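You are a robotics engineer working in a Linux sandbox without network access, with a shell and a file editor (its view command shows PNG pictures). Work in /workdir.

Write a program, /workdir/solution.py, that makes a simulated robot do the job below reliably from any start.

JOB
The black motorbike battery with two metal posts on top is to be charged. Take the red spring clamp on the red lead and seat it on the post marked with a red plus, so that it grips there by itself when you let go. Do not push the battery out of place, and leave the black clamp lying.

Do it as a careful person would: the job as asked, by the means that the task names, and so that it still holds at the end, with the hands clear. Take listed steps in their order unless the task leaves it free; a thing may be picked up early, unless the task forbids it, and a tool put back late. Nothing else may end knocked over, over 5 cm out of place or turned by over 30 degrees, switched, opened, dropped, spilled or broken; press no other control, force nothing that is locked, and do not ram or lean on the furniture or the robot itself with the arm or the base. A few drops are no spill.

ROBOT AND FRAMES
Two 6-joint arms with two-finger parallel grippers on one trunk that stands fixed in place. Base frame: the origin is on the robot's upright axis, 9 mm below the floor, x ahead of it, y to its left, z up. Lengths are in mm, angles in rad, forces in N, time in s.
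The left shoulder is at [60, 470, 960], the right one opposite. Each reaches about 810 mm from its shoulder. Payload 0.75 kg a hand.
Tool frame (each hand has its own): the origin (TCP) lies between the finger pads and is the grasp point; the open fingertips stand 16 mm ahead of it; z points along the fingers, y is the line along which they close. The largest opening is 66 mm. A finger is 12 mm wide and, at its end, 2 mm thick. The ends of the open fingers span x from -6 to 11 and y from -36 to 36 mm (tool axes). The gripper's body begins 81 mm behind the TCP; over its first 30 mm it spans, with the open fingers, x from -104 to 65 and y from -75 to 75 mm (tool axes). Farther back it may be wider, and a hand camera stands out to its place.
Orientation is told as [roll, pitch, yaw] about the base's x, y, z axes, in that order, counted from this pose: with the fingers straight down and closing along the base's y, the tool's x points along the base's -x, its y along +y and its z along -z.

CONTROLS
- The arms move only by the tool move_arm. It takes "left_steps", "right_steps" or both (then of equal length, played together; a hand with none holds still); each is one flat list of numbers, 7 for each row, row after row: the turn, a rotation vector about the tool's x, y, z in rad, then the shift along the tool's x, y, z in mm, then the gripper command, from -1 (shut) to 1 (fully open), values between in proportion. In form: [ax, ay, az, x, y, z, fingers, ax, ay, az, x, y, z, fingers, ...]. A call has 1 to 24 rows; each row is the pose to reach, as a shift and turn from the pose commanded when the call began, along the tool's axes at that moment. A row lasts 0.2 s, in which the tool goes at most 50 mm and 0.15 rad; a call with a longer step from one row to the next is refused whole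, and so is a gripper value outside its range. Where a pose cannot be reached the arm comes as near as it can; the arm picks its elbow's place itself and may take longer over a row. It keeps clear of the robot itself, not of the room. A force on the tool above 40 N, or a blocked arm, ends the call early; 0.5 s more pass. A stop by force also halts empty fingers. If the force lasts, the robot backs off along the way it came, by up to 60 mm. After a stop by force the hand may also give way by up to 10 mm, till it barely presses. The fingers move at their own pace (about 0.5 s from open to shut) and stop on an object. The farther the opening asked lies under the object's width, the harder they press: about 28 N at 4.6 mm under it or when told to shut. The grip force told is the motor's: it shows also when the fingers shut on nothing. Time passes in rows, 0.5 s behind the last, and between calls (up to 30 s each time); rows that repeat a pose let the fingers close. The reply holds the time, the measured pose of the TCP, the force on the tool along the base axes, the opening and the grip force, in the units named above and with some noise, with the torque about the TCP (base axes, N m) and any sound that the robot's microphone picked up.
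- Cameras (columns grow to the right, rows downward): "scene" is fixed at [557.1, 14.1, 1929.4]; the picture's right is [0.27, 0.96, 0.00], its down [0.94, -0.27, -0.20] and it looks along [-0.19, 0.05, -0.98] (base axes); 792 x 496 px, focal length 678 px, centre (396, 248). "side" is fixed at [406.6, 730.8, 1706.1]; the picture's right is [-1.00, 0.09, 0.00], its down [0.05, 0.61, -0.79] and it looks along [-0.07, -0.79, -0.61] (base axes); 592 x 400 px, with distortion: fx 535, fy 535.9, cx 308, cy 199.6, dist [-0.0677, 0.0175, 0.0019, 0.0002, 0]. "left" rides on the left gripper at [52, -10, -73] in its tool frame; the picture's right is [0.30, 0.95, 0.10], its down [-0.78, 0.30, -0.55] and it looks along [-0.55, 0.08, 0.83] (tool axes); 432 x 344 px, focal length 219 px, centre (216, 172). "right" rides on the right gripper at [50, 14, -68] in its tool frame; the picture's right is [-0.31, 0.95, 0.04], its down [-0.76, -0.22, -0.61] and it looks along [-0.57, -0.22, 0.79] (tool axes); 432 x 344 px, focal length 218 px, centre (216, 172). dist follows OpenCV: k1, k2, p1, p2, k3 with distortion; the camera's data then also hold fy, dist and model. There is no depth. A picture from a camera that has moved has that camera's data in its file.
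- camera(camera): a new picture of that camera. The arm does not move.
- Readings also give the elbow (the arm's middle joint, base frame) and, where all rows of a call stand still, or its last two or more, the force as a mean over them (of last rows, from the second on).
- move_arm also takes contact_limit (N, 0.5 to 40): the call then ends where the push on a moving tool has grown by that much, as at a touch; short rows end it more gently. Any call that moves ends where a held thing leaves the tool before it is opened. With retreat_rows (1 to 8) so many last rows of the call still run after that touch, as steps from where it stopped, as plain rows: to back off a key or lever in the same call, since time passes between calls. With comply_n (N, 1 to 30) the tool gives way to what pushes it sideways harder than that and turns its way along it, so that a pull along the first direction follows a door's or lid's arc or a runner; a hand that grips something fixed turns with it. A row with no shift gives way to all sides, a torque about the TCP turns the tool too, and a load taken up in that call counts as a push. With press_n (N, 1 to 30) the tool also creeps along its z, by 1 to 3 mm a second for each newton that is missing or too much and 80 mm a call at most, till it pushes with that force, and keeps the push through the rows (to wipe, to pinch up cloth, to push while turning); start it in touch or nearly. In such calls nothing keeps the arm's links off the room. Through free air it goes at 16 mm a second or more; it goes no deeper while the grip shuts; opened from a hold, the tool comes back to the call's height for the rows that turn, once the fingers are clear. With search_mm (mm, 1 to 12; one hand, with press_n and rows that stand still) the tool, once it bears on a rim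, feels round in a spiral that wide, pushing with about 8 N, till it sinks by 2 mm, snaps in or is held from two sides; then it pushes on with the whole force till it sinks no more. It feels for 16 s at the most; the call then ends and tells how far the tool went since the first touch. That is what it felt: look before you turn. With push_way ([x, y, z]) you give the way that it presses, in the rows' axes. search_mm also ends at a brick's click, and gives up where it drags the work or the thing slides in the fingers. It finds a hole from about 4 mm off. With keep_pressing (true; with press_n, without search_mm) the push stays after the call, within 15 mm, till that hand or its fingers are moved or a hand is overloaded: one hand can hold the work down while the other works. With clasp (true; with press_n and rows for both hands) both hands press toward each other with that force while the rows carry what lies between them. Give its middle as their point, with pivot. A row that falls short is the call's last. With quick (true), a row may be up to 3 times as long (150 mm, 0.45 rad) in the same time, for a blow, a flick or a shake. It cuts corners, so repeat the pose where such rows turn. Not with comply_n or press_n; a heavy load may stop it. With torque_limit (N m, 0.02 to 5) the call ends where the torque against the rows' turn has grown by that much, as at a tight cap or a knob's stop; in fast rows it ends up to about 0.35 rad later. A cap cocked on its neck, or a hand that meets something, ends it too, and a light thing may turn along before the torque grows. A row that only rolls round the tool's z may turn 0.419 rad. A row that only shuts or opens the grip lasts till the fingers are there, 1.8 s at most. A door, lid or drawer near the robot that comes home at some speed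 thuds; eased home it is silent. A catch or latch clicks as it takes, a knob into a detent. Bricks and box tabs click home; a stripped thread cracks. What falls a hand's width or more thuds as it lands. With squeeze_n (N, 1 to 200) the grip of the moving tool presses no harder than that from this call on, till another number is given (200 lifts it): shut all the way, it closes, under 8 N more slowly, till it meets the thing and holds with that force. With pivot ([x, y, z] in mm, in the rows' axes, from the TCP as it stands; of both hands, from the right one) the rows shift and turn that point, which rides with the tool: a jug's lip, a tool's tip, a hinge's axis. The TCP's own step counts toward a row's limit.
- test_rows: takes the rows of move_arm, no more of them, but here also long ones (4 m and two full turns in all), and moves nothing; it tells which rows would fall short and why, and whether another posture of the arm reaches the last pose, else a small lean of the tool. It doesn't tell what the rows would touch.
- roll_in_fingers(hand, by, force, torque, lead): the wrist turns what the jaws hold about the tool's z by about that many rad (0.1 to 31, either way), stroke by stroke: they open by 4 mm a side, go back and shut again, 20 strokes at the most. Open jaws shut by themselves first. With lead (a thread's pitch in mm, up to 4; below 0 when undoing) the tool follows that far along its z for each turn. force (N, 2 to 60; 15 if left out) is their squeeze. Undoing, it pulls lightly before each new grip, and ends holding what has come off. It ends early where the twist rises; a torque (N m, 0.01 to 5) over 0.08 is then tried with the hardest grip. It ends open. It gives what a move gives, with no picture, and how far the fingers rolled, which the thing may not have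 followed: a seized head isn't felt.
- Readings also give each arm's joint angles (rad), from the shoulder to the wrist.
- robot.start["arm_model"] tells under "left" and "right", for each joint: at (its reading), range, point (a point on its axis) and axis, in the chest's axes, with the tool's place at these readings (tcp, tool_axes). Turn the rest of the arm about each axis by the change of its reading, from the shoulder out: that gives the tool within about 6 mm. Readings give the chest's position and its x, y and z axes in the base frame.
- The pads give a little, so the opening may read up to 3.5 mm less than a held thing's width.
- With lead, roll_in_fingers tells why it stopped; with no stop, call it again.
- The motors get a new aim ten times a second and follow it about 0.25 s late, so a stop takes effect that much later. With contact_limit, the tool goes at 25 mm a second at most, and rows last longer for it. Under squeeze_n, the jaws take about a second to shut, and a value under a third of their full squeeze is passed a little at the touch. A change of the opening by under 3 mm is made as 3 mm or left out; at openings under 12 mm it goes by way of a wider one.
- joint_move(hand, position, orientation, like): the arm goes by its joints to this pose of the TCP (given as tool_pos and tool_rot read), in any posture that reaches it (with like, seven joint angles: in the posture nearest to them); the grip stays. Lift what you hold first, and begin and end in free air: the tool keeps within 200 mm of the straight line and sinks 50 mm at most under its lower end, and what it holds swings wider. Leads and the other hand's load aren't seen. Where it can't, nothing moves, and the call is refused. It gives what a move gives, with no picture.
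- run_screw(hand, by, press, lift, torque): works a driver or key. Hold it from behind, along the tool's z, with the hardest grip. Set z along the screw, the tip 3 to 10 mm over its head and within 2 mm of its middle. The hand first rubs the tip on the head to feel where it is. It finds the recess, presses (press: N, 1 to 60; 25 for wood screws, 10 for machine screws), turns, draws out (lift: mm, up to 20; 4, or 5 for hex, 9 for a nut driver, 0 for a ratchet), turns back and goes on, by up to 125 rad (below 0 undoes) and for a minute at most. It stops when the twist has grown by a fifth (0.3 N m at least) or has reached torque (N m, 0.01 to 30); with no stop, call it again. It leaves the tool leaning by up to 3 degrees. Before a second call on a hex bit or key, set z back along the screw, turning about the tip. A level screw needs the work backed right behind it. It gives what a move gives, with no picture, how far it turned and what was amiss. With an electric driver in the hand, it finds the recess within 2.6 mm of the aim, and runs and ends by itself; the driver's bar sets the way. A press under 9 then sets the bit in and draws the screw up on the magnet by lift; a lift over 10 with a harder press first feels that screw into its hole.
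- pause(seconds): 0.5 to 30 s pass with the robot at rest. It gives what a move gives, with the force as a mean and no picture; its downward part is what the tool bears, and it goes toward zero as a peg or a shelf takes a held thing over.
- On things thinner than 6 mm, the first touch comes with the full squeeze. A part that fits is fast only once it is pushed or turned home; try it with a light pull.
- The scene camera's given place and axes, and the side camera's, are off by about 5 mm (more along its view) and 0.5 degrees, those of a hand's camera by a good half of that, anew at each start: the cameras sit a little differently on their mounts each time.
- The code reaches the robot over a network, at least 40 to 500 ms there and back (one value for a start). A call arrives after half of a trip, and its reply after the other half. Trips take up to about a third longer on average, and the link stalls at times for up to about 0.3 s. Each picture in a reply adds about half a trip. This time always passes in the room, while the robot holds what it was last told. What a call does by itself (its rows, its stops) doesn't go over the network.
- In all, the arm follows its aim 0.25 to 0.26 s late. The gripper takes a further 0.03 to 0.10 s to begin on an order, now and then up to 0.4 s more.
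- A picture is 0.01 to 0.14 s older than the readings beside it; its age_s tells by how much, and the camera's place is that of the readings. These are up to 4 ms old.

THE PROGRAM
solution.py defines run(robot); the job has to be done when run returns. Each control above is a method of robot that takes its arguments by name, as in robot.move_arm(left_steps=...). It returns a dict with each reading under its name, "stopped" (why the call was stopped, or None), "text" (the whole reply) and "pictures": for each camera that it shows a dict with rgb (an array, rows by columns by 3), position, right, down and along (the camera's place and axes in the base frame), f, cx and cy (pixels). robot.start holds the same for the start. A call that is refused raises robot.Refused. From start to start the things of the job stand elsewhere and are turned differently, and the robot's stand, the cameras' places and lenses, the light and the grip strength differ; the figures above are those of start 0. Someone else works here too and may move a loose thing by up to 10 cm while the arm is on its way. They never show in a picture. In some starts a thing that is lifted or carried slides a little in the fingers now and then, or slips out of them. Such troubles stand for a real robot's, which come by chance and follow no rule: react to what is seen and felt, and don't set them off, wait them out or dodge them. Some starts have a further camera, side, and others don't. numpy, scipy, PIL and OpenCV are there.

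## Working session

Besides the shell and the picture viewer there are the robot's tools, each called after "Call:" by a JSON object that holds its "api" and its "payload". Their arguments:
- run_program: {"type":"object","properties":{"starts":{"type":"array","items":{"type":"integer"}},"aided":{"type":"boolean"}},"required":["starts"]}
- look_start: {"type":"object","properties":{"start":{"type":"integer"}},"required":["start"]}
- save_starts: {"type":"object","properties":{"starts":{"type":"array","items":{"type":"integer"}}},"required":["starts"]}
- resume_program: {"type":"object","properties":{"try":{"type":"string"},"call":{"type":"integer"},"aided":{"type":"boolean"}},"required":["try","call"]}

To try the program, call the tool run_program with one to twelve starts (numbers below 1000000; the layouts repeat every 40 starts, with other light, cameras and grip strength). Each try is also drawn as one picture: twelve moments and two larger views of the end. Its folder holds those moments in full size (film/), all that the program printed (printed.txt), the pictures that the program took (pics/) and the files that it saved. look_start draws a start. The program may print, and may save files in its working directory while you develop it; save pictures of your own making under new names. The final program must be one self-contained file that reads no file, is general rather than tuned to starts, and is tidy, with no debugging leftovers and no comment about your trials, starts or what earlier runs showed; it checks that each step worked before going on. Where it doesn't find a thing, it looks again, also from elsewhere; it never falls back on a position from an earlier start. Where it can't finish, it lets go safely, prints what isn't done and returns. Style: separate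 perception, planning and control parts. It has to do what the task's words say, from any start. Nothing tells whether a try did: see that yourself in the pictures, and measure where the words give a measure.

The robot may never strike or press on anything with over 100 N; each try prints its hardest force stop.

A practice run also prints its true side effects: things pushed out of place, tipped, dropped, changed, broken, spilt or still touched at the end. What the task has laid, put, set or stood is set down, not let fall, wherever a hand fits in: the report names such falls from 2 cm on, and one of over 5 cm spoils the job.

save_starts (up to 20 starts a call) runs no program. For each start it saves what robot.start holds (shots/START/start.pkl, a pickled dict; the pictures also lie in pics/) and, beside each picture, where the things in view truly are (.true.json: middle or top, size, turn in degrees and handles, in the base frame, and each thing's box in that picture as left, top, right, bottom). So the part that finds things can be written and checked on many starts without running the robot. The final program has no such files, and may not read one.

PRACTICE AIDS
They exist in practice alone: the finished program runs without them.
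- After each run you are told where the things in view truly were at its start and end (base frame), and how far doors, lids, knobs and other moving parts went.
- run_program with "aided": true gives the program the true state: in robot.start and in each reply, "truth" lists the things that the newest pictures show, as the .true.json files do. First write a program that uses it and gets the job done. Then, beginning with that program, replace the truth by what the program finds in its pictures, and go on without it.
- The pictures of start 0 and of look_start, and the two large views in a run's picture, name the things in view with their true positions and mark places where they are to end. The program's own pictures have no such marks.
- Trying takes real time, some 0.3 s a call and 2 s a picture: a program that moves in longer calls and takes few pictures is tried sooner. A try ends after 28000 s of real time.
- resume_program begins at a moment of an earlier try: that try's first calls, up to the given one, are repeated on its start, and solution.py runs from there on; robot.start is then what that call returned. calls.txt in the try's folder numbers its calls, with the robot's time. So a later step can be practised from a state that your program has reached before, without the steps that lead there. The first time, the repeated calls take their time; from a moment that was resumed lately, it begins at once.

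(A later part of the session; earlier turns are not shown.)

Call:
{"api": "run_program", "payload": {"starts": [43,45,47,9,12,54,15,16], "aided": true}}

```text
start 43: the program ran to its end; ended at 86 s after 40 calls; force stops 0; side effects: none; picture: runs/021_start43/film.png
truly, at the start (base frame, mm): charging clamp middle [335.0, 133.0, 878.0], turned -87.0 degrees; motorbike battery middle [475.0, -102.0, 938.0], turned 159.0 degrees; battery pack middle [380.0, -256.0, 896.0], turned -97.0 degrees; charging clamp middle [329.0, 253.0, 878.0], turned -87.0 degrees; red charging lead middle [506.0, 97.0, 874.0]; battery pack middle [497.0, -256.0, 896.0], turned -97.0 degrees; charger mode dial middle [613.0, 110.0, 956.0], turned to 0.0 degrees (shut 0.0, open 90.0); black charging lead middle [463.0, 331.0, 874.0]; battery charger switch middle [609.0, 183.0, 928.0], turned to 0.0 degrees (shut 0.0, open 90.0); tool pack charger switch middle [627.0, -167.0, 928.0], turned to 0.0 degrees (shut 0.0, open 90.0); clean spark plug middle [440.0, -438.0, 880.0], turned 55.0 degrees
truly, at the end (base frame, mm): charging clamp middle [424.0, -82.0, 1050.0], turned -122.0 degrees; motorbike battery middle [474.0, -101.0, 938.0], turned 159.0 degrees; clean spark plug middle [440.0, -438.0, 880.0], turned 55.0 degrees; sooty spark plug middle [439.0, -567.0, 880.0], turned 4.0 degrees; hand brush middle [332.0, 774.0, 909.0], turned -92.0 degrees; black charging lead middle [463.0, 331.0, 874.0]; battery pack middle [380.0, -256.0, 896.0], turned -97.0 degrees; charging clamp middle [329.0, 253.0, 878.0], turned -87.0 degrees; battery pack middle [497.0, -256.0, 896.0], turned -97.0 degrees; spark plug tester switch middle [647.0, -536.0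, 928.0], turned to 0.0 degrees (shut 0.0, open 90.0)
truly, parts that move: charger mode dial turns from 0 (shut) to 90 (open) degrees: 0 at the start, 0 to 0 on the way, 0 at the end; battery charger switch turns from 0 (shut) to 90 (open) degrees: 0 at the start, 0 to 0 on the way, 0 at the end; tool pack charger switch turns from 0 (shut) to 90 (open) degrees: 0 at the start, 0 to 0 on the way, 0 at the end; spark plug tester switch turns from 0 (shut) to 90 (open) degrees: 0 at the start, 0 to 0 on the way, 0 at the end; electrics bench first drawer slides from 0 (shut) to 440 (open) mm: 0 at the start, 0 to 0 on the way, 0 at the end; electrics bench second drawer slides from 0 (shut) to 440 (open) mm: 0 at the start, 0 to 0 on the way, 0 at the end; electrics bench third drawer slides from 0 (shut) to 440 (open) mm: 47.8 at the start, 47.8 to 47.8 on the way, 47.8 at the end

start 45: the program ran to its end; ended at 169 s after 94 calls; force stops 0; side effects: none; picture: runs/021_start45/film.png
truly, at the start (base frame, mm): charging clamp middle [377.0, 196.0, 884.0], turned -91.0 degrees; motorbike battery middle [480.0, 56.0, 948.0], turned -18.0 degrees; clean spark plug middle [435.0, -464.0, 886.0], turned -18.0 degrees; charging clamp middle [379.0, 316.0, 884.0], turned -91.0 degrees; sooty spark plug middle [496.0, -507.0, 886.0], turned 19.0 degrees; red charging lead middle [554.0, 147.0, 880.0]; black charging lead middle [502.0, 376.0, 880.0]; battery pack middle [393.0, -185.0, 903.0], turned -138.0 degrees; charger mode dial middle [652.0, 153.0, 962.0], turned to 0.0 degrees (shut 0.0, open 90.0); spark plug tester switch middle [640.0, -494.0, 934.0], turned to 0.0 degrees (shut 0.0, open 90.0); battery charger switch middle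 [653.0, 226.0, 934.0], turned to 0.0 degrees (shut 0.0, open 90.0); tail lamp bulb middle [450.0, -766.0, 888.0], turned -31.0 degrees; spark plug tester test button middle [642.0, -574.0, 917.0], slid to -0.0 (shut 0.0, open 5.0); battery pack middle [527.0, -196.0, 903.0], turned -83.0 degrees; spark plug tester hood middle [737.0, -471.0, 1053.0], turned to -0.0 degrees (shut 0.0, open 100.0)
truly, at the end (base frame, mm): charging clamp middle [525.0, 42.0, 1061.0], turned -173.0 degrees; motorbike battery middle [478.0, 57.0, 948.0], turned -18.0 degrees; clean spark plug middle [435.0, -464.0, 886.0], turned -18.0 degrees; sooty spark plug middle [496.0, -507.0, 886.0], turned 19.0 degrees; charging clamp middle [379.0, 316.0, 884.0], turned -91.0 degrees; black charging lead middle [502.0, 376.0, 880.0]; battery pack middle [393.0, -185.0, 903.0], turned -138.0 degrees; spark plug tester switch middle [640.0, -494.0, 934.0], turned to 0.0 degrees (shut 0.0, open 90.0); tail lamp bulb middle [450.0, -766.0, 888.0], turned -31.0 degrees; spark plug tester test button middle [642.0, -574.0, 917.0], slid to -0.0 (shut 0.0, open 5.0); battery pack middle [527.0, -196.0, 903.0], turned -83.0 degrees; spark plug tester hood middle [737.0, -471.0, 1053.0], turned to -0.0 degrees (shut 0.0, open 100.0)
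truly, parts that move: charger mode dial turns from 0 (shut) to 90 (open) degrees: 0 at the start, 0 to 0 on the way, 0 at the end; spark plug tester switch turns from 0 (shut) to 90 (open) degrees: 0 at the start, 0 to 0 on the way, 0 at the end; battery charger switch turns from 0 (shut) to 90 (open) degrees: 0 at the start, 0 to 0 on the way, 0 at the end; spark plug tester test button slides from 0 (shut) to 5 (open) mm: -0 at the start, -0 to -0 on the way, -0 at the end; spark plug tester hood turns from 0 (shut) to 100 (open) degrees: -0 at the start, -0 to -0 on the way, -0 at the end; electrics bench first drawer slides from 0 (shut) to 440 (open) mm: 0 at the start, 0 to 0 on the way, 0 at the end; electrics bench second drawer slides from 0 (shut) to 440 (open) mm: 0 at the start, 0 to 0 on the way, 0 at the end; electrics bench third drawer slides from 0 (shut) to 440 (open) mm: 0 at the start, 0 to 0 on the way, 0 at the end

start 47: the program ran to its end; ended at 210 s after 100 calls; force stops 0; side effects: none; picture: runs/021_start47/film.png
truly, at the start (base frame, mm): charging clamp middle [345.0, 166.0, 897.0], turned -93.0 degrees; motorbike battery middle [376.0, -63.0, 957.0], turned -2.0 degrees; battery pack middle [348.0, -226.0, 915.0], turned -81.0 degrees; charging clamp middle [350.0, 286.0, 897.0], turned -93.0 degrees; red charging lead middle [508.0, 123.0, 893.0]; battery pack middle [477.0, -231.0, 915.0], turned -111.0 degrees; charger mode dial middle [618.0, 115.0, 974.0], turned to 0.0 degrees (shut 0.0, open 90.0); black charging lead middle [486.0, 349.0, 893.0]; battery charger switch middle [622.0, 188.0, 946.0], turned to 0.0 degrees (shut 0.0, open 90.0); tool pack charger switch middle [605.0, -162.0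, 946.0], turned to 0.0 degrees (shut 0.0, open 90.0); clean spark plug middle [412.0, -394.0, 898.0], turned 24.0 degrees; electrics bench first drawer middle [510.0, 108.0, 770.0], slid to 0.0 (shut 0.0, open 440.0)
truly, at the end (base frame, mm): charging clamp middle [368.0, 167.0, 897.0], turned -97.0 degrees; motorbike battery middle [376.0, -63.0, 957.0], turned -2.0 degrees; charging clamp middle [350.0, 286.0, 897.0], turned -93.0 degrees; red charging lead middle [546.0, 104.0, 893.0]; black charging lead middle [486.0, 349.0, 893.0]; clean spark plug middle [412.0, -394.0, 898.0], turned 24.0 degrees; sooty spark plug middle [442.0, -540.0, 898.0], turned 17.0 degrees; spark plug tester switch middle [587.0, -531.0, 946.0], turned to 0.0 degrees (shut 0.0, open 90.0); battery pack middle [348.0, -226.0, 915.0], turned -81.0 degrees; spark plug tester hood middle [684.0, -511.0, 1066.0], turned to -0.0 degrees (shut 0.0, open 100.0); spark plug tester test button middle [586.0, -611.0, 929.0], slid to -0.0 (shut 0.0, open 5.0); battery pack middle [477.0, -231.0, 915.0], turned -111.0 degrees; tool pack charger switch middle [605.0, -162.0, 946.0], turned to 0.0 degrees (shut 0.0, open 90.0)
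truly, parts that move: charger mode dial turns from 0 (shut) to 90 (open) degrees: 0 at the start, 0 to 0 on the way, 0 at the end; battery charger switch turns from 0 (shut) to 90 (open) degrees: 0 at the start, 0 to 0 on the way, 0 at the end; tool pack charger switch turns from 0 (shut) to 90 (open) degrees: 0 at the start, 0 to 0 on the way, 0 at the end; electrics bench first drawer slides from 0 (shut) to 440 (open) mm: 0 at the start, 0 to 0 on the way, 0 at the end; spark plug tester switch turns from 0 (shut) to 90 (open) degrees: 0 at the start, 0 to 0 on the way, 0 at the end; spark plug tester hood turns from 0 (shut) to 100 (open) degrees: -0 at the start, -0 to -0 on the way, -0 at the end; electrics bench second drawer slides from 0 (shut) to 440 (open) mm: 0 at the start, 0 to 0 on the way, 0 at the end; electrics bench third drawer slides from 0 (shut) to 440 (open) mm: 0 at the start, 0 to 0 on the way, 0 at the end

start 9: the program ran to its end; ended at 148 s after 69 calls; force stops 0; side effects: none; picture: runs/021_start9/film.png
truly, at the start (base frame, mm): charging clamp middle [381.0, 222.0, 886.0], turned -90.0 degrees; motorbike battery middle [518.0, 60.0, 950.0], turned 34.0 degrees; charging clamp middle [380.0, 342.0, 886.0], turned -90.0 degrees; clean spark plug middle [445.0, -424.0, 887.0], turned 3.0 degrees; sooty spark plug middle [519.0, -502.0, 887.0], turned 26.0 degrees; red charging lead middle [560.0, 175.0, 882.0]; black charging lead middle [511.0, 404.0, 882.0]; battery pack middle [401.0, -162.0, 904.0], turned -114.0 degrees; tail lamp bulb middle [473.0, -738.0, 889.0], turned -30.0 degrees; spark plug tester switch middle [658.0, -463.0, 935.0], turned to 0.0 degrees (shut 0.0, open 90.0); charger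 mode dial middle [656.0, 184.0, 963.0], turned to 0.0 degrees (shut 0.0, open 90.0); spark plug tester test button middle [661.0, -543.0, 918.0], slid to -0.0 (shut 0.0, open 5.0); battery charger switch middle [656.0, 257.0, 935.0], turned to 0.0 degrees (shut 0.0, open 90.0)
truly, at the end (base frame, mm): charging clamp middle [566.0, 69.0, 1063.0], turned -162.0 degrees; motorbike battery middle [522.0, 49.0, 950.0], turned 25.0 degrees; clean spark plug middle [445.0, -424.0, 887.0], turned 3.0 degrees; sooty spark plug middle [519.0, -502.0, 887.0], turned 26.0 degrees; charging clamp middle [380.0, 342.0, 886.0], turned -90.0 degrees; black charging lead middle [511.0, 404.0, 882.0]; battery pack middle [401.0, -162.0, 904.0], turned -114.0 degrees; tail lamp bulb middle [473.0, -738.0, 889.0], turned -30.0 degrees; spark plug tester switch middle [658.0, -463.0, 935.0], turned to 0.0 degrees (shut 0.0, open 90.0); spark plug tester test button middle [661.0, -543.0, 918.0], slid to -0.0 (shut 0.0, open 5.0)
truly, parts that move: spark plug tester switch turns from 0 (shut) to 90 (open) degrees: 0 at the start, 0 to 0 on the way, 0 at the end; charger mode dial turns from 0 (shut) to 90 (open) degrees: 0 at the start, 0 to 0 on the way, 0 at the end; spark plug tester test button slides from 0 (shut) to 5 (open) mm: -0 at the start, -0 to -0 on the way, -0 at the end; battery charger switch turns from 0 (shut) to 90 (open) degrees: 0 at the start, 0 to 0 on the way, 0 at the end; electrics bench first drawer slides from 0 (shut) to 440 (open) mm: 0 at the start, 0 to 0 on the way, 0 at the end; electrics bench second drawer slides from 0 (shut) to 440 (open) mm: 0 at the start, 0 to 0 on the way, 0 at the end; tool pack charger switch turns from 0 (shut) to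 90 (open) degrees: 0 at the start, 0 to 0 on the way, 0 at the end; injectors drawer slides from 0 (shut) to 133 (open) mm: 26.2 at the start, 26.2 to 26.2 on the way, 26.2 at the end

start 12: the program ran to its end; ended at 96 s after 45 calls; force stops 0; side effects: none; picture: runs/021_start12/film.png
truly, at the start (base frame, mm): charging clamp middle [350.0, 73.0, 886.0], turned -91.0 degrees; motorbike battery middle [450.0, -139.0, 947.0], turned 118.0 degrees; battery pack middle [383.0, -324.0, 905.0], turned -99.0 degrees; hand brush middle [392.0, 712.0, 917.0], turned -96.0 degrees; battery pack middle [497.0, -332.0, 905.0], turned -88.0 degrees; charging clamp middle [352.0, 193.0, 886.0], turned -91.0 degrees; tool pack charger switch middle [620.0, -247.0, 936.0], turned to 0.0 degrees (shut 0.0, open 90.0); black charging lead middle [486.0, 258.0, 882.0]; clean spark plug middle [399.0, -474.0, 888.0], turned 39.0 degrees; red charging lead middle [527.0, 25.0, 882.0]; charger mode dial middle [625.0, 30.0, 964.0], turned to 0.0 degrees (shut 0.0, open 90.0)
truly, at the end (base frame, mm): charging clamp middle [424.0, -91.0, 1058.0], turned -117.0 degrees; motorbike battery middle [450.0, -139.0, 947.0], turned 118.0 degrees; clean spark plug middle [399.0, -474.0, 888.0], turned 39.0 degrees; battery pack middle [383.0, -324.0, 905.0], turned -99.0 degrees; hand brush middle [392.0, 712.0, 917.0], turned -96.0 degrees; battery pack middle [497.0, -332.0, 905.0], turned -88.0 degrees; sooty spark plug middle [469.0, -630.0, 888.0], turned 19.0 degrees; black charging lead middle [486.0, 258.0, 882.0]; spark plug tester switch middle [613.0, -617.0, 936.0], turned to 0.0 degrees (shut 0.0, open 90.0); charging clamp middle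 [352.0, 193.0, 886.0], turned -91.0 degrees; spark plug tester hood middle [710.0, -594.0, 1055.0], turned to -0.0 degrees (shut 0.0, open 100.0)
truly, parts that move: tool pack charger switch turns from 0 (shut) to 90 (open) degrees: 0 at the start, 0 to 0 on the way, 0 at the end; charger mode dial turns from 0 (shut) to 90 (open) degrees: 0 at the start, 0 to 0 on the way, 0 at the end; spark plug tester switch turns from 0 (shut) to 90 (open) degrees: 0 at the start, 0 to 0 on the way, 0 at the end; spark plug tester hood turns from 0 (shut) to 100 (open) degrees: -0 at the start, -0 to -0 on the way, -0 at the end; battery charger switch turns from 0 (shut) to 90 (open) degrees: 0 at the start, 0 to 0 on the way, 0 at the end; electrics bench first drawer slides from 0 (shut) to 440 (open) mm: 0 at the start, 0 to 0 on the way, 0 at the end; electrics bench second drawer slides from 0 (shut) to 440 (open) mm: 0 at the start, 0 to 0 on the way, 0 at the end; electrics bench third drawer slides from 0 (shut) to 440 (open) mm: 0 at the start, 0 to 0 on the way, 0 at the end

start 54: the program ran to its end; ended at 97 s after 43 calls; force stops 0; side effects: none; picture: runs/021_start54/film.png
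truly, at the start (base frame, mm): charging clamp middle [361.0, 168.0, 890.0], turned -84.0 degrees; motorbike battery middle [407.0, -71.0, 950.0], turned 163.0 degrees; battery pack middle [431.0, -229.0, 908.0], turned -87.0 degrees; charging clamp middle [349.0, 287.0, 890.0], turned -84.0 degrees; battery pack middle [559.0, -206.0, 908.0], turned -94.0 degrees; red charging lead middle [564.0, 127.0, 886.0]; charger mode dial middle [640.0, 159.0, 967.0], turned to 0.0 degrees (shut 0.0, open 90.0); black charging lead middle [455.0, 351.0, 886.0]; clean spark plug middle [476.0, -391.0, 892.0], turned 76.0 degrees; battery charger switch middle [632.0, 231.0, 940.0], turned to 0.0 degrees (shut 0.0, open 90.0)
truly, at the end (base frame, mm): charging clamp middle [355.0, -56.0, 1062.0], turned -129.0 degrees; motorbike battery middle [407.0, -71.0, 950.0], turned 163.0 degrees; clean spark plug middle [476.0, -391.0, 892.0], turned 76.0 degrees; black charging lead middle [455.0, 351.0, 886.0]; charging clamp middle [349.0, 287.0, 890.0], turned -84.0 degrees; sooty spark plug middle [565.0, -515.0, 892.0], turned 26.0 degrees; hand brush middle [325.0, 807.0, 921.0], turned -89.0 degrees; battery pack middle [431.0, -229.0, 908.0], turned -87.0 degrees
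truly, parts that move: charger mode dial turns from 0 (shut) to 90 (open) degrees: 0 at the start, 0 to 0 on the way, 0 at the end; battery charger switch turns from 0 (shut) to 90 (open) degrees: 0 at the start, 0 to 0 on the way, 0 at the end; electrics bench first drawer slides from 0 (shut) to 440 (open) mm: 0 at the start, 0 to 0 on the way, 0 at the end; tool pack charger switch turns from 0 (shut) to 90 (open) degrees: 0 at the start, 0 to 0 on the way, 0 at the end; electrics bench second drawer slides from 0 (shut) to 440 (open) mm: 0 at the start, 0 to 0 on the way, 0 at the end; electrics bench third drawer slides from 0 (shut) to 440 (open) mm: 0 at the start, 0 to 0 on the way, 0 at the end

start 15: the program ran to its end; ended at 177 s after 89 calls; force stops 0; side effects: none; picture: runs/021_start15/film.png
truly, at the start (base frame, mm): charging clamp middle [406.0, 188.0, 879.0], turned -94.0 degrees; motorbike battery middle [483.0, 25.0, 941.0], turned -17.0 degrees; battery pack middle [400.0, -203.0, 897.0], turned -132.0 degrees; charging clamp middle [414.0, 308.0, 879.0], turned -94.0 degrees; battery pack middle [541.0, -230.0, 897.0], turned -91.0 degrees; black charging lead middle [538.0, 387.0, 875.0]; red charging lead middle [582.0, 133.0, 875.0]; tool pack charger switch middle [661.0, -144.0, 928.0], turned to 0.0 degrees (shut 0.0, open 90.0); clean spark plug middle [384.0, -440.0, 880.0], turned 13.0 degrees
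truly, at the end (base frame, mm): charging clamp middle [533.0, 2.0, 1053.0], turned -176.0 degrees; motorbike battery middle [483.0, 22.0, 941.0], turned -16.0 degrees; clean spark plug middle [384.0, -440.0, 880.0], turned 13.0 degrees; sooty spark plug middle [493.0, -519.0, 880.0], turned 16.0 degrees; charging clamp middle [414.0, 308.0, 879.0], turned -94.0 degrees; black charging lead middle [538.0, 387.0, 875.0]; battery pack middle [400.0, -203.0, 897.0], turned -132.0 degrees; spark plug tester switch middle [638.0, -513.0, 928.0], turned to 0.0 degrees (shut 0.0, open 90.0); spark plug tester hood middle [735.0, -494.0, 1048.0], turned to -0.0 degrees (shut 0.0, open 100.0); spark plug tester test button middle [636.0, -593.0, 911.0], slid to -0.0 (shut 0.0, open 5.0)
truly, parts that move: tool pack charger switch turns from 0 (shut) to 90 (open) degrees: 0 at the start, 0 to 0 on the way, 0 at the end; spark plug tester switch turns from 0 (shut) to 90 (open) degrees: 0 at the start, 0 to 0 on the way, 0 at the end; spark plug tester hood turns from 0 (shut) to 100 (open) degrees: -0 at the start, -0 to -0 on the way, -0 at the end; spark plug tester test button slides from 0 (shut) to 5 (open) mm: -0 at the start, -0 to -0 on the way, -0 at the end; charger mode dial turns from 0 (shut) to 90 (open) degrees: 0 at the start, 0 to 0 on the way, 0 at the end; battery charger switch turns from 0 (shut) to 90 (open) degrees: 0 at the start, 0 to 0 on the way, 0 at the end; electrics bench first drawer slides from 0 (shut) to 440 (open) mm: 0 at the start, 0 to 0 on the way, 0 at the end; electrics bench second drawer slides from 0 (shut) to 440 (open) mm: 0 at the start, 0 to 0 on the way, 0 at the end

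start 16: the program ran to its end; ended at 85 s after 41 calls; force stops 0; side effects: none; picture: runs/021_start16/film.png
truly, at the start (base frame, mm): charging clamp middle [356.0, 177.0, 893.0], turned -84.0 degrees; motorbike battery middle [470.0, 38.0, 953.0], turned 87.0 degrees; charging clamp middle [344.0, 296.0, 893.0], turned -84.0 degrees; battery pack middle [423.0, -201.0, 911.0], turned -55.0 degrees; red charging lead middle [562.0, 154.0, 889.0]; black charging lead middle [467.0, 395.0, 888.0]; charger mode dial middle [635.0, 167.0, 970.0], turned to 0.0 degrees (shut 0.0, open 90.0); battery pack middle [557.0, -210.0, 911.0], turned -72.0 degrees; battery charger switch middle [627.0, 239.0, 942.0], turned to 0.0 degrees (shut 0.0, open 90.0); tool pack charger switch middle [663.0, -109.0, 942.0], turned to 0.0 degrees (shut 0.0, open 90.0)
truly, at the end (base frame, mm): charging clamp middle [472.0, 92.0, 1064.0], turned -107.0 degrees; motorbike battery middle [470.0, 38.0, 953.0], turned 87.0 degrees; clean spark plug middle [466.0, -473.0, 894.0], turned 83.0 degrees; black charging lead middle [467.0, 395.0, 888.0]; charging clamp middle [344.0, 296.0, 893.0], turned -84.0 degrees; sooty spark plug middle [558.0, -507.0, 894.0], turned 26.0 degrees; battery pack middle [423.0, -201.0, 911.0], turned -55.0 degrees
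truly, parts that move: charger mode dial turns from 0 (shut) to 90 (open) degrees: 0 at the start, 0 to 0 on the way, 0 at the end; battery charger switch turns from 0 (shut) to 90 (open) degrees: 0 at the start, 0 to 0 on the way, 0 at the end; tool pack charger switch turns from 0 (shut) to 90 (open) degrees: 0 at the start, 0 to 0 on the way, 0 at the end; electrics bench first drawer slides from 0 (shut) to 440 (open) mm: 0 at the start, 0 to 0 on the way, 0 at the end; electrics bench second drawer slides from 0 (shut) to 440 (open) mm: 0 at the start, 0 to 0 on the way, 0 at the end; electrics bench third drawer slides from 0 (shut) to 440 (open) mm: 0 at the start, 0 to 0 on the way, 0 at the end
```

```bash
cd /workdir && cat runs/021_start47/printed.txt | cut -c1-260 | head -120; wc -l src/*.py
```

```text
      fit0 fingers [ 308.7  174.1 1167.1] d [-0.1 -0.7 -1. ] [-0.2  0.3  0.2] Q 0.92
      fit1 fingers [ 273.4 -102.  1160.6] d [-0.5 -3.5  5.1] [ 0.1  0.  -0.1] Q 0.84
1 l park>travel 4.7 [322.2, 471.1, 1207.3] e,w 1.36 1.658 F [9.32, -1.01, 11.41] gap 66.1  
2 r park>travel 10.3 [322.8, -473.5, 1205.9] e,w 1.36 1.663 F [9.4, 0.74, 12.48] gap 66.1  
3 cam scene ([376.0, -63.0, 957.0], -2.0, 0)
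      fit2 battery [ 392.7  -68.5 1012.9] d [-57.4 -68.5  12.9] [-4.4  3.1 -2.6] Q 0.98
      fit3 battery [ 392.9  -67.6 1018. ] d [ 0.3  2.4 18. ] [-2.6  0.9 -2.5] Q 0.98
4 cam scene ([376.0, -63.0, 957.0], -2.0, 0)
      fit4 clamp [340.7 -80.5 909.1] d [ -0.5  15.1 -51.7] [ 0.1 -2.9 -1.9] Q 0.25
      fit5 clamp [320.1 164.  903.6] d [-2.6 -0.8 -2.7] [-0.2  0.1  0.1] Q 0.91
      fit6 clamp [430.5 160.6 914.8] d [ 8.6  2.2 -3.2] [ 2.6 -0.2  1.1] Q 0.32
      fit7 clamp [342.6 203.  890.2] d [-16.    0.2  -2.7] [ 1.1 -0.1 -0.4] Q 0.14
PLAN left 0.2638615958154107 Grasp(on_jaw=True, tilt=np.float64(0.22500000000000003), lean=np.float64(0.0))
5 l approach>travel 19.6 [345.4, 164.7, 1062.0] e,w 0.9 1.899 F [-13.58, 12.28, -8.56] gap 66.1  
6 cam left ([376.0, -63.0, 957.0], -2.0, 0)
      fit8 clamp [292.3 148.1 907. ] d [  1.5  17.3 -27.1] [ 0.7 -3.4 -4.3] Q 0.9
      fit9 clamp [292.3 148.1 906.1] d [ 2.3 -0.3 -2.2] [ 0.6 -2.7 -3.3] Q 0.88
      fit10 clamp [402.7 153.5 882.5] d [-21.5   2.6  -4.4] [ 3.7 -3.4  0.4] Q 0.33
      fit11 clamp [318.8 184.5 894.5] d [-9.2 -0.4  0.4] [ 3.3 -4.   0.4] Q 0.16
7 cam scene ([376.0, -63.0, 957.0], -2.0, 0)
      fit12 battery [ 392.9  -67.6 1018.3] d [0.  0.1 0.3] [-2.7  1.6 -0. ] Q 0.97
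      fit13 battery [ 392.9  -67.6 1018.3] d [0.  0.1 0.3] [-2.7  0.8  0. ] Q 0.98
8 l pick_up>take_hold>set_opening 23.3 [345.0, 164.3, 1062.0] e,w 0.9 1.899 F [-9.87, 9.55, -5.18] gap 42.0  
9 l take_hold>settle 26.4 [317.1, 153.1, 988.2] e,w 1.23 1.609 F [2.1, -0.5, 5.6] gap 42.0  
10 cam left ([376.0, -63.0, 957.0], -2.0, 0)
      fit14 clamp [293.9 153.3 903.5] d [-3.  -5.5  1.8] [ 1.6  1.7 -0. ] Q 0.91
miss [79.6   5.82  0.62]
11 l take_hold>settle 29.4 [311.3, 156.6, 933.5] e,w 1.39 1.424 F [2.1, -0.3, 5.8] gap 42.0  
12 cam left ([376.0, -63.0, 957.0], -2.0, 0)
      fit15 clamp [295.7 157.6 902.4] d [-0.6 -4.4  1.9] [ 0.9  1.  -0.5] Q 0.92
miss [25.38  3.33 -0.89]
13 l take_hold>settle 32.4 [309.4, 158.1, 908.7] e,w 1.46 1.321 F [1.4, -1.1, 6.3] gap 42.0  
14 cam left ([376.0, -63.0, 957.0], -2.0, 0)
      fit16 clamp [296.8 159.8 902. ] d [-0.1 -2.2  1.2] [ 0.3  0.4 -0.3] Q 0.91
miss [-0.2   2.04 -1.8 ]
15 l take_hold>settle 36.0 [310.1, 160.4, 908.2] e,w 1.47 1.319 F [2.2, -0.6, 6.7] gap 42.0  
16 cam left ([376.0, -63.0, 957.0], -2.0, 0)
      fit17 clamp [297.  160.  902.2] d [ 0.2 -0.1  0.2] [-0.  0.  0.] Q 0.91
miss [-0.1  -0.12 -1.1 ]
17 l pick_up>take_hold>set_opening 38.5 [310.3, 160.2, 907.8] e,w 1.47 1.316 F [4.87, -2.28, 9.67] gap 21.0  
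18 l pick_up>lift 40.1 [307.1, 162.2, 915.8] e,w 1.45 1.372 F [0.3, -0.5, -9.9] gap 21.0  
19 cam left ([376.0, -63.0, 957.0], -2.0, 0)
      fit18 clamp [294.  161.9 911. ] d [ 0.7  0.  -0.2] [-0.  -0.1 -0.2] Q 0.86
held tip [-8.77 -0.05  5.66] 0.23
20 l pick_up>lift 43.2 [310.7, 160.0, 1058.7] e,w 1.07 1.81 F [1.3, -0.6, -7.7] gap 21.0  
21 cam scene ([347.0, 166.0, 1046.0], -91.0, 95) ([376.0, -63.0, 957.0], -2.0, 0)
      fit19 battery [ 393.   -67.5 1018.4] d [0.  0.  0.1] [-2.7  1.7 -0.1] Q 0.98
      fit20 battery [ 392.9  -67.6 1018. ] d [-0.  -0.1 -0.4] [-2.7  0.9  0. ] Q 0.98
22 cam left ([347.0, 166.0, 1046.0], -91.0, 95) ([376.0, -63.0, 957.0], -2.0, 0)
      fit21 clamp [ 297.4  159.8 1053.5] d [-0.2 -0.1  0. ] [-0.1 -0.3  0.1] Q 0.79
held tip [-8.55  0.06  5.68] 0.23
seat cost 0.24376551087466938 1.8325957145940461
23 l find_post>travel 50.4 [407.5, 4.6, 1105.6] e,w 0.92 1.031 F [-12.47, 13.89, -5.85] gap 21.0  
24 cam left ([414.0, -20.0, 1114.0], -169.0, 38) ([376.0, -63.0, 957.0], -2.0, 0)
      fit22 clamp [ 407.5    6.1 1091.2] d [-0.1 -0.1  0. ] [ 0.2  0.3 -0.1] Q 0.83
held tip [-8.46  0.06  5.6 ] 0.23
      fit23 battery [ 372.9  -69.3 1029.4] d [-19.9  -2.5  11.5] [-5.2  2.3  1.6] Q 0.94
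      fit24 battery [ 372.8  -69.5 1029.4] d [ 0.4 22.5 11.4] [-5.  2. -5.] Q 0.94
25 l line_up>settle 55.5 [428.4, -63.3, 1078.5] e,w 0.99 0.63 F [1.3, -0.2, 5.7] gap 21.0  
26 cam left ([426.0, -86.0, 1092.0], -169.0, 19) ([376.0, -63.0, 957.0], -2.0, 0)
      fit25 clamp [ 429.   -66.5 1065.1] d [ 0.1 -0.2  0.1] [-0.2 -0.  -0.3] Q 0.83
held tip [-8.55  0.1   5.51] 0.23
      fit26 battery [ 387.2  -65.4 1045.6] d [13.6  2.6 17. ] [-4.4 -3.  -7. ] Q 0.25
seat miss [ 0.11 -0.81 23.11] [-0.01 -0.32 -0.  ]
27 l line_up>settle 59.7 [427.8, -62.1, 1074.0] e,w 1.16 0.515 F [-4.1, 6.7, 1.6] gap 21.0  
28 cam left ([420.0, -83.0, 1092.0], -170.0, 8) ([376.0, -63.0, 957.0], -2.0, 0)
      fit27 clamp [ 428.4  -67.1 1060.9] d [ 0.2 -0.1 -0. ] [ 0.1 -0.6 -0.2] Q 0.78
held tip [-8.66  0.06  5.64] 0.22
      fit28 battery [ 390.8  -67.4 1034.3] d [17.7  1.7  5.8] [-0.2 -0.7 -1.3] Q 0.24
Setback: lost sight of the post.
29 cam scene ([420.0, -83.0, 1092.0], -170.0, 8) ([376.0, -63.0, 957.0], -2.0, 0)
      fit29 battery [ 393.9  -66.6 1025.7] d [1.  1.1 7.8] [-0.1  0.2  0.1] Q 0.85
      fit30 battery [ 394.   -66.5 1026.4] d [1.  1.2 8.4] [-0.1  0.   0.2] Q 0.84
30 cam left ([420.0, -83.0, 1092.0], -170.0, 8) ([376.0, -63.0, 957.0], -2.0, 0)
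      fit31 clamp [ 428.3  -67.  1060.9] d [ 0.1 -0.1 -0. ] [ 0.1  0.  -0.2] Q 0.78
held tip [-8.76  0.03  5.67] 0.22
seat cost 0.26366546903694027 1.8325957145940461
31 l find_post>travel 66.2 [410.4, 0.1, 1095.3] e,w 0.9 1.033 F [-2.11, 1.14, -8.13] gap 21.0  
32 cam left ([416.0, -24.0, 1103.0], -169.0, 39) ([376.0, -63.0, 957.0], -2.0, 0)
      fit32 clamp [ 410.     1.6 1081.2] d [-0.3 -0.1 -0.1] [ 0.2  0.6 -0.1] Q 0.84
held tip [-8.5   0.07  5.64] 0.23
      fit33 battery [ 373.5  -68.9 1029.4] d [-20.3  -3.2   3.7] [-5.2  2.4  1.3] Q 0.95
      fit34 battery [ 373.4  -68.9 1029.4] d [0.8 9.3 3.7] [-5.   2.3 -5.5] Q 0.95
33 l line_up>settle 71.4 [428.0, -63.2, 1083.3] e,w 0.99 0.635 F [-3.4, 4.7, 1.6] gap 21.0  
34 cam left ([426.0, -86.0, 1096.0], -169.0, 18) ([376.0, -63.0, 957.0], -2.0, 0)
      fit35 clamp [ 428.   -66.8 1069.4] d [ 0.1 -0.1  0.1] [-0.2  0.1 -0.4] Q 0.84
held tip [-8.56  0.07  5.52] 0.23
      fit36 battery [ 386.9  -66.1 1048. ] d [12.6  1.4 19.3] [-5.1 -3.4 -6.6] Q 0.24
seat miss [-0.27  1.16 27.37] [-0.   -0.31 -0.01]
35 l line_up>settle 75.6 [428.0, -61.0, 1075.8] e,w 1.16 0.517 F [1.6, 0.7, 4.8] gap 21.0  
36 cam left ([420.0, -82.0, 1094.0], -170.0, 8) ([376.0, -63.0, 957.0], -2.0, 0)
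      fit37 clamp [ 428.5  -66.2 1062.8] d [ 0.2 -0.1 -0. ] [ 0.  -0.7 -0.3] Q 0.79
held tip [-8.67  0.04  5.66] 0.22
      fit38 battery [ 392.3  -65.4 1034.1] d [18.6  3.4  5.8] [ 0.3 -2.4 -5.1] Q 0.23
Setback: lost sight of the post.
37 cam scene ([420.0, -82.0, 1094.0], -170.0, 8) ([376.0, -63.0, 957.0], -2.0, 0)
      fit39 battery [ 394.   -66.5 1026.4] d [0.1 0.1 0.7] [0.4 0.1 0.1] Q 0.8
      fit40 battery [ 394.   -66.5 1026.6] d [0.1 0.1 0.8] [0.4 0.  0.1] Q 0.8
38 cam left ([420.0, -82.0, 1094.0], -170.0, 8) ([376.0, -63.0, 957.0], -2.0, 0)
      fit41 clamp [ 428.4  -66.1 1062.8] d [ 0.1 -0.1 -0. ] [ 0.1 -0.  -0.2] Q 0.78
held tip [-8.77  0.04  5.69] 0.22
seat cost 0.2655446322024901 1.8325957145940461
39 l find_post>travel 82.1 [409.4, 0.9, 1099.8] e,w 0.89 1.049 F [-4.52, 3.61, -8.51] gap 21.0  
40 cam left ([416.0, -24.0, 1108.0], -169.0, 39) ([376.0, -63.0, 957.0], -2.0, 0)
      fit42 clamp [ 409.     2.2 1085.9] d [-0.4 -0.1 -0. ] [ 0.1  0.7 -0.2] Q 0.84
held tip [-8.48  0.06  5.63] 0.23
      fit43 battery [ 372.8  -69.3 1029.8] d [-21.   -3.6   3.3] [-5.2  2.   1.8] Q 0.95
      fit44 battery [ 372.8  -69.3 1029.7] d [-0.2  6.5  3.3] [-5.1  2.  -5.2] Q 0.95
41 l line_up>settle 87.4 [426.9, -63.2, 1083.0] e,w 1.0 0.62 F [0.1, 1.0, 4.4] gap 21.0  
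42 cam left ([425.0, -85.0, 1097.0], -168.0, 19) ([376.0, -63.0, 957.0], -2.0, 0)
      fit45 clamp [ 427.4  -66.4 1069. ] d [ 0.1 -0.2  0.1] [-0.2 -0.  -0.3] Q 0.83
held tip [-8.55  0.09  5.53] 0.23
      fit46 battery [ 384.9  -65.5 1048. ] d [11.4  2.2 18.9] [-5.  -2.9 -7.2] Q 0.25
seat miss [-0.05  0.74 26.3 ] [ 0.   -0.32  0.  ]
43 l line_up>settle 91.5 [427.5, -60.8, 1076.7] e,w 1.17 0.497 F [-0.7, 1.3, 2.5] gap 21.0  
44 cam left ([419.0, -82.0, 1095.0], -169.0, 8) ([376.0, -63.0, 957.0], -2.0, 0)
      fit47 clamp [ 428.5  -66.  1063.8] d [ 0.1 -0.1 -0. ] [ 0.1 -0.6 -0.4] Q 0.79
held tip [-8.64  0.02  5.66] 0.22
      fit48 battery [ 391.9  -65.9 1033.2] d [18.9  3.2  4.4] [ 0.4 -3.4 -5.4] Q 0.23
Setback: lost sight of the post.
  124 src/10_geometry.py
   89 src/20_shapes.py
  218 src/30_fit.py
  109 src/35_find.py
  258 src/50_plan.py
  111 src/70_control.py
  327 src/90_job.py
 1236 total
```

```bash
cd /workdir && cat src/90_job.py
```

```text
# ==================================================================================================
# The job
# ==================================================================================================


@dataclass
class Hold:
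    """The clamp in a hand, with its pose in that hand's tool frame."""
    arm: Arm
    grasp: Grasp
    pose: np.ndarray

    @property
    def lost(self):
        return self.arm.opening < JAW_THICKNESS - 2

    def follow(self, view, slide):
        """Find the clamp in a view, given that it has likely slid by no more than so many mm."""
        play = 0.015 if self.grasp.on_jaw else 0.1
        for reach, pivots in ((slide, [0]), (4 * slide, [0]), (5, np.arange(-2, 1, 0.25))):
            guesses = [pinched(view.tool, pivoted(self.pose, angle), reach, play) for angle in pivots]
            if found := best_fit(view, CLAMP, guesses):
                self.pose = inverse(view.tool) @ found.pose
                return True
        return False

    def look(self, slide=1.5):
        """Take a view from the holding hand, and make sure that the hold is still sound."""
        if self.lost:
            raise Setback('the clamp slipped out of the fingers')
        view = self.arm.camera.look()
        if not self.follow(view, slide):
            raise Unfit('the clamp is not to be seen between the fingers')
        if abs(tilt_of(self.pose) - self.grasp.tilt) > 0.45 or moved(inverse(self.pose), PAD)[2] < 2:
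            raise Unfit('the clamp has shifted too far between the fingers')
        print('held tip', moved(inverse(self.pose), FINGERTIP), round(tilt_of(self.pose), 2))
        view.blockers += placed(CLAMP, view.tool @ self.pose)
        return view


class Job:
    ATTEMPTS = 8
    AIM_OFFSETS = [0 * X, 2.5 * X, -2.5 * X, 2.5 * Y, -2.5 * Y]
    HARDEST_PUSH = 35.0

    def __init__(self, robot):
        self.robot = robot
        self.arms = [Arm(robot, side) for side in ('left', 'right')]
        self.battery = self.clamp = self.first_place = self.hold = self.seated = None

    # ---- Getting about ----

    def obstacles(self, arm):
        found = [Solid(moved(other.tool, hand_points(FULL_OPENING)))
                 for other in self.arms if other is not arm]
        if self.battery is not None:
            bench = box((4000, 4000, 1000), self.battery[:3, 3] - Z * (BATTERY_HEIGHT + 500))
            found += [Solid(bench), *placed(BATTERY, self.battery)]
        if self.seated is not None:
            found += placed(CLAMP, self.seated)
        return found

    def travel(self, arm, tool):
        points = hand_points(FULL_OPENING)
        if self.hold and self.hold.arm is arm:
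            points = np.vstack([points, *[moved(self.hold.pose, part.corners) for part in CLAMP]])
        start = arm.kinematics.joints(arm.command)
        arm.glide(*route(arm.kinematics, start, arm.posture(tool), points, self.obstacles(arm)))

    def park(self, arm, waist=0.0):
        if apart(arm.tool, arm.kinematics.aloft(waist))[0] > 80:
            self.travel(arm, arm.kinematics.aloft(waist))

    # ---- Looking ----

    def fixed_views(self):
        return (take_view(self.robot, camera) for camera in ('scene', 'side')
                if camera in self.robot.start['pictures'])

    def all_views(self):
        """The fixed cameras' views and the free hands', with the arms in one place after another."""
        free = [arm for arm in self.arms if not (self.hold and self.hold.arm is arm)]
        for inward in (0, 0.8, -0.6):
            for arm in free:
                self.park(arm, -inward if arm.side == 'left' else inward)
            yield from self.fixed_views()
            yield from (arm.camera.look() for arm in free)

    def locate_battery(self, views):
        ahead = pose(place=np.add(self.robot.start['chest position'], (450, 0, 40)))
        expected, radius = (ahead, 850) if self.battery is None else (self.battery, 300)
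        for view in views:
            if found := find(view, BATTERY, np.eye(3), expected, radius):
                self.battery = levelled(found.pose)
                return True
        return False

    def locate_clamp(self, views):
        for view in views:
            for level, radius in ((-BATTERY_HEIGHT, 600), (0, 150)):
                expected = self.battery @ pose(LYING, Z * (level + JAW_THICKNESS / 2))
                if found := find(view, CLAMP, LYING, expected, radius):
                    self.clamp = levelled(found.pose, LYING)
                    return True
        return False

    def stands_on_post(self):
        guess = Estimate(self.seated, spread(3, 0.06))
        return any(best_fit(view, CLAMP, [guess.loosened(0, 0.005, view.pose)]) for view in self.fixed_views())

    def survey(self):
        if not self.locate_battery(self.all_views()):
            raise Setback('the battery is not to be seen')
        if not self.locate_clamp(self.all_views()):
            raise Setback('the red clamp is not to be seen')
        if self.first_place is None:
            self.first_place = self.clamp

    # ---- Taking hold and letting go ----

    def approach(self, arm, grasp, clamp):
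        """Bring the open hand before the clamp's expected pose and find the clamp from there."""
        self.travel(arm, arm.kinematics.drawn_in(clamp @ shifted(grasp.pose, 150 * X)))
        view = arm.camera.look()
        found = find(view, CLAMP, LYING, clamp, 180)
        if not found:
            raise Setback('the clamp is not where it was')
        return Track(CLAMP, found, view.tool)

    def take_hold(self, arm, grasp, track):
        arm.set_opening(grasp.opening)
        for short, tolerance in ((70, 20), (25, 2.5), (0, 3), (0, 2), (0, 2)):
            target = track.pose @ shifted(grasp.pose, short * X)
            arm.settle(arm.kinematics.drawn_in(target) if short > 50 else target, tolerance)
            if not track.update(arm.camera.look()):
                raise Setback('lost sight of the clamp')
            miss = moved(inverse(track.pose) @ track.tool, FINGERTIP) - moved(grasp.pose, FINGERTIP)
            print('miss', miss)
            if np.all(np.abs(miss) < (2.0, 4, 1.5)):
                break
        self.hold = Hold(arm, grasp, inverse(track.tool) @ track.pose)
        arm.set_opening(0)

    def lift(self):
        """Lift the clamp a little, so that it squares up between the pads, and then clear."""
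        arm, start = self.hold.arm, self.hold.arm.command
        arm.glide(arm.posture(shifted(start, 25 * Z)), pace=10)
        if not self.hold.grasp.fits(arm.opening):
            self.hold = None
            arm.glide(arm.posture(start), pace=10)
            raise Setback('the fingers did not close on the clamp as meant')
        self.hold.look(2.5)
        arm.glide(*[arm.posture(arm.kinematics.drawn_in(shifted(start, up * Z))) for up in (90, 170)])

    @staticmethod
    def let_go(arm, opening=FULL_OPENING):
        arm.set_opening(opening)
        back = shifted(arm.tool, -70 * arm.tool[:3, 2] + 20 * Z)
        arm.glide(arm.kinematics.joints(arm.kinematics.drawn_in(back, 0.3)), pace=10)

    # ---- Steps ----

    def pick_up(self):
        self.survey()
        for _ in range(3):
            cost, plan = plan_pick_up(self.arms, self.clamp, self.battery)
            if plan is None:
                raise Setback('neither hand can reach the clamp')
            arm, grasp = plan
            print('PLAN', arm.side, cost, grasp)
            self.park(self.other(arm))
            track, battery = self.approach(arm, grasp, self.clamp), self.battery
            self.locate_battery(self.fixed_views())
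            if np.any(apart(self.clamp, track.pose) > (45, 0.3)):
                self.clamp = levelled(track.pose, LYING)
            elif np.all(apart(self.battery, battery) < (15, 0.15)):
                self.take_hold(arm, grasp, track)
                return self.lift()
        raise Setback('the things keep changing place')

    def other(self, arm):
        return self.arms[arm is self.arms[0]]

    def hand_over(self):
        given, taker = self.hold, self.other(self.hold.arm)
        given.look(4)
        cost, where = plan_handover(given.arm.kinematics, taker.kinematics, given.pose, self.first_place, self.battery)
        if where is None or plan_seat(taker.kinematics, inverse(TAKE_OVER.pose), self.battery)[1] is None:
            raise Unfit('the clamp cannot be handed over')
        self.travel(given.arm, where @ HALF_TURN @ inverse(given.pose))
        where = given.look(4).tool @ given.pose @ HALF_TURN
        try:
            self.take_hold(taker, TAKE_OVER, self.approach(taker, TAKE_OVER, where))
            if not TAKE_OVER.fits(taker.opening):
                raise Setback('the other hand did not get hold of the jaw')
        except Setback:
            self.hold = given
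            raise
        self.let_go(given.arm)
        self.park(given.arm)

    def find_post(self, yaw):
        """Bring the lid into the holding hand's view and start following it."""
        arm = self.hold.arm
        for pitch in (0.8, 0.6, 1.0):
            self.travel(arm, plan_view(arm.kinematics, arm.camera, self.hold.pose, self.battery, yaw, pitch))
            view = self.hold.look(2.5)
            if found := find(view, BATTERY, np.eye(3), self.battery, 180):
                if np.any(apart(found.pose, self.battery) > (50, 0.3)):
                    self.battery = levelled(found.pose)
                    break
                return Track(BATTERY, found, view.tool)
        raise Setback('the battery is not where it was')

    def line_up(self, track, yaw, steeper=()):
        """Hover over the post, first at the given steeper (pitch, extra height) pairs, and return
        the tool's pose, as the readings have it, at which the jaw will stand on the post."""
        hold, arm, unseen = self.hold, self.hold.arm, 0
        for pitch, height in (*steeper, *[(-1, 0)] * 3):
            hover = plan_hover(arm.camera, hold.pose, on_post(track.pose, yaw, height), pitch)
            arm.settle(hover, 4 + height)
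            unseen = 0 if track.update(hold.look()) else unseen + 1
            if unseen > 1:
                raise Setback('lost sight of the post')
            miss = inverse(on_post(track.pose, yaw)) @ track.tool @ hold.pose
            print('seat miss', miss[:3, 3], turn_vector(miss))
            if not height and norm(miss[:2, 3]) < 4 and angle_between(miss[:3, 2], Z) < 0.05:
                break
        return shifted(track.tool, -on_post(self.battery, yaw)[:3, :3] @ miss[:3, 3])

    def push_on(self, contact):
        """Push down harder and harder; tells whether the clamp snapped on."""
        arm, force = self.hold.arm, 0.0
        arm.heard = ''
        arm.settle(shifted(contact, 5 * Z), 1.0)
        print('AT', (arm.tool - contact)[:3, 3])
        while 'snap' not in arm.heard and max(force, norm(arm.force)) < self.HARDEST_PUSH - 1:
            force += np.clip(0.7 * (self.HARDEST_PUSH - norm(arm.force)), 1, 6)
            arm.press(contact, -force * Z)
        print('RESULT', force, arm.force, arm.heard, (arm.tool - contact)[:3, 3])
        arm.camera.look()
        arm.press(contact, 0 * Z)
        return 'snap' in arm.heard

    def seat(self):
        hold = self.hold
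        hold.look(2.5)
        cost, yaw = plan_seat(hold.arm.kinematics, hold.pose, self.battery)
        print('seat cost', cost, yaw)
        if yaw is None:
            raise Unfit('the post cannot be reached with this hold')
        track, steeper = self.find_post(yaw), [(0.55, 15), (0.38, 3)]
        for offset in self.AIM_OFFSETS:
            contact, steeper = self.line_up(track, yaw, steeper), []
            if self.push_on(shifted(contact, on_post(self.battery, yaw)[:3, :3] @ offset)):
                self.seated = on_post(self.battery, yaw)
                return
        raise Unfit('the clamp did not snap on')

    def release(self):
        """Let go, and see that the clamp stays on the post."""
        arm = self.hold.arm
        track = Track(CLAMP, Estimate(arm.tool @ self.hold.pose, spread(3, 0.08)), arm.tool)
        self.hold = None
        self.let_go(arm)
        seen = track.update(arm.camera.look())
        self.park(arm)
        print('stands', self.stands_on_post())
        if not (seen or self.stands_on_post()):
            self.seated = None
            raise Setback('the clamp did not stay on the post')

    def put_down(self):
        """Lay the clamp on the bench. If its lead has dragged it round, draw out some slack first."""
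        hold, arm = self.hold, self.hold.arm
        if tilt_of(hold.pose) < hold.grasp.tilt - 0.2:
            high = self.first_place @ shifted(Grasp(True, -0.35).pose, 300 * X)
            self.travel(arm, arm.kinematics.drawn_in(high))
        hold.follow(arm.camera.look(), 2.5)
        way = plan_put_down(arm.kinematics, hold.pose, self.first_place, self.battery)
        if way is None:
            raise Setback('there is no place to lay the clamp')
        self.travel(arm, arm.kinematics.drawn_in(shifted(way[0], 90 * Z)))
        arm.touch_down(way)
        self.hold = None
        self.let_go(arm, hold.grasp.opening)

    def recover(self, setback):
        """Get back to where a new attempt can begin: a sound hold, or none, and the other fingers open."""
        if self.hold and self.hold.lost:
            self.hold = None
        for arm in self.arms:
            if arm.fingers < 1 and not (self.hold and self.hold.arm is arm):
                self.let_go(arm, max(arm.opening, 42))
                arm.set_opening(FULL_OPENING)
        if self.hold and isinstance(setback, Unfit):
            self.put_down()

    def attempt(self):
        if not self.hold:
            self.pick_up()
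        self.locate_battery(self.fixed_views())
        if not self.hold.grasp.on_jaw:
            self.hand_over()
        self.seat()
        self.release()

    def run(self):
        setback = None
        for _ in range(self.ATTEMPTS):
            try:
                self.recover(setback)
                self.attempt()
                print('The red clamp grips the plus post.')
                return
            except Setback as latest:
                setback = latest
                print(f'Setback: {setback}.')
        try:
            self.recover(Unfit())
        except Setback as latest:
            print(f'Setback: {latest}.')
        print('Not done: the red clamp is not seated on the plus post.')


def run(robot):
    Job(robot).run()
```

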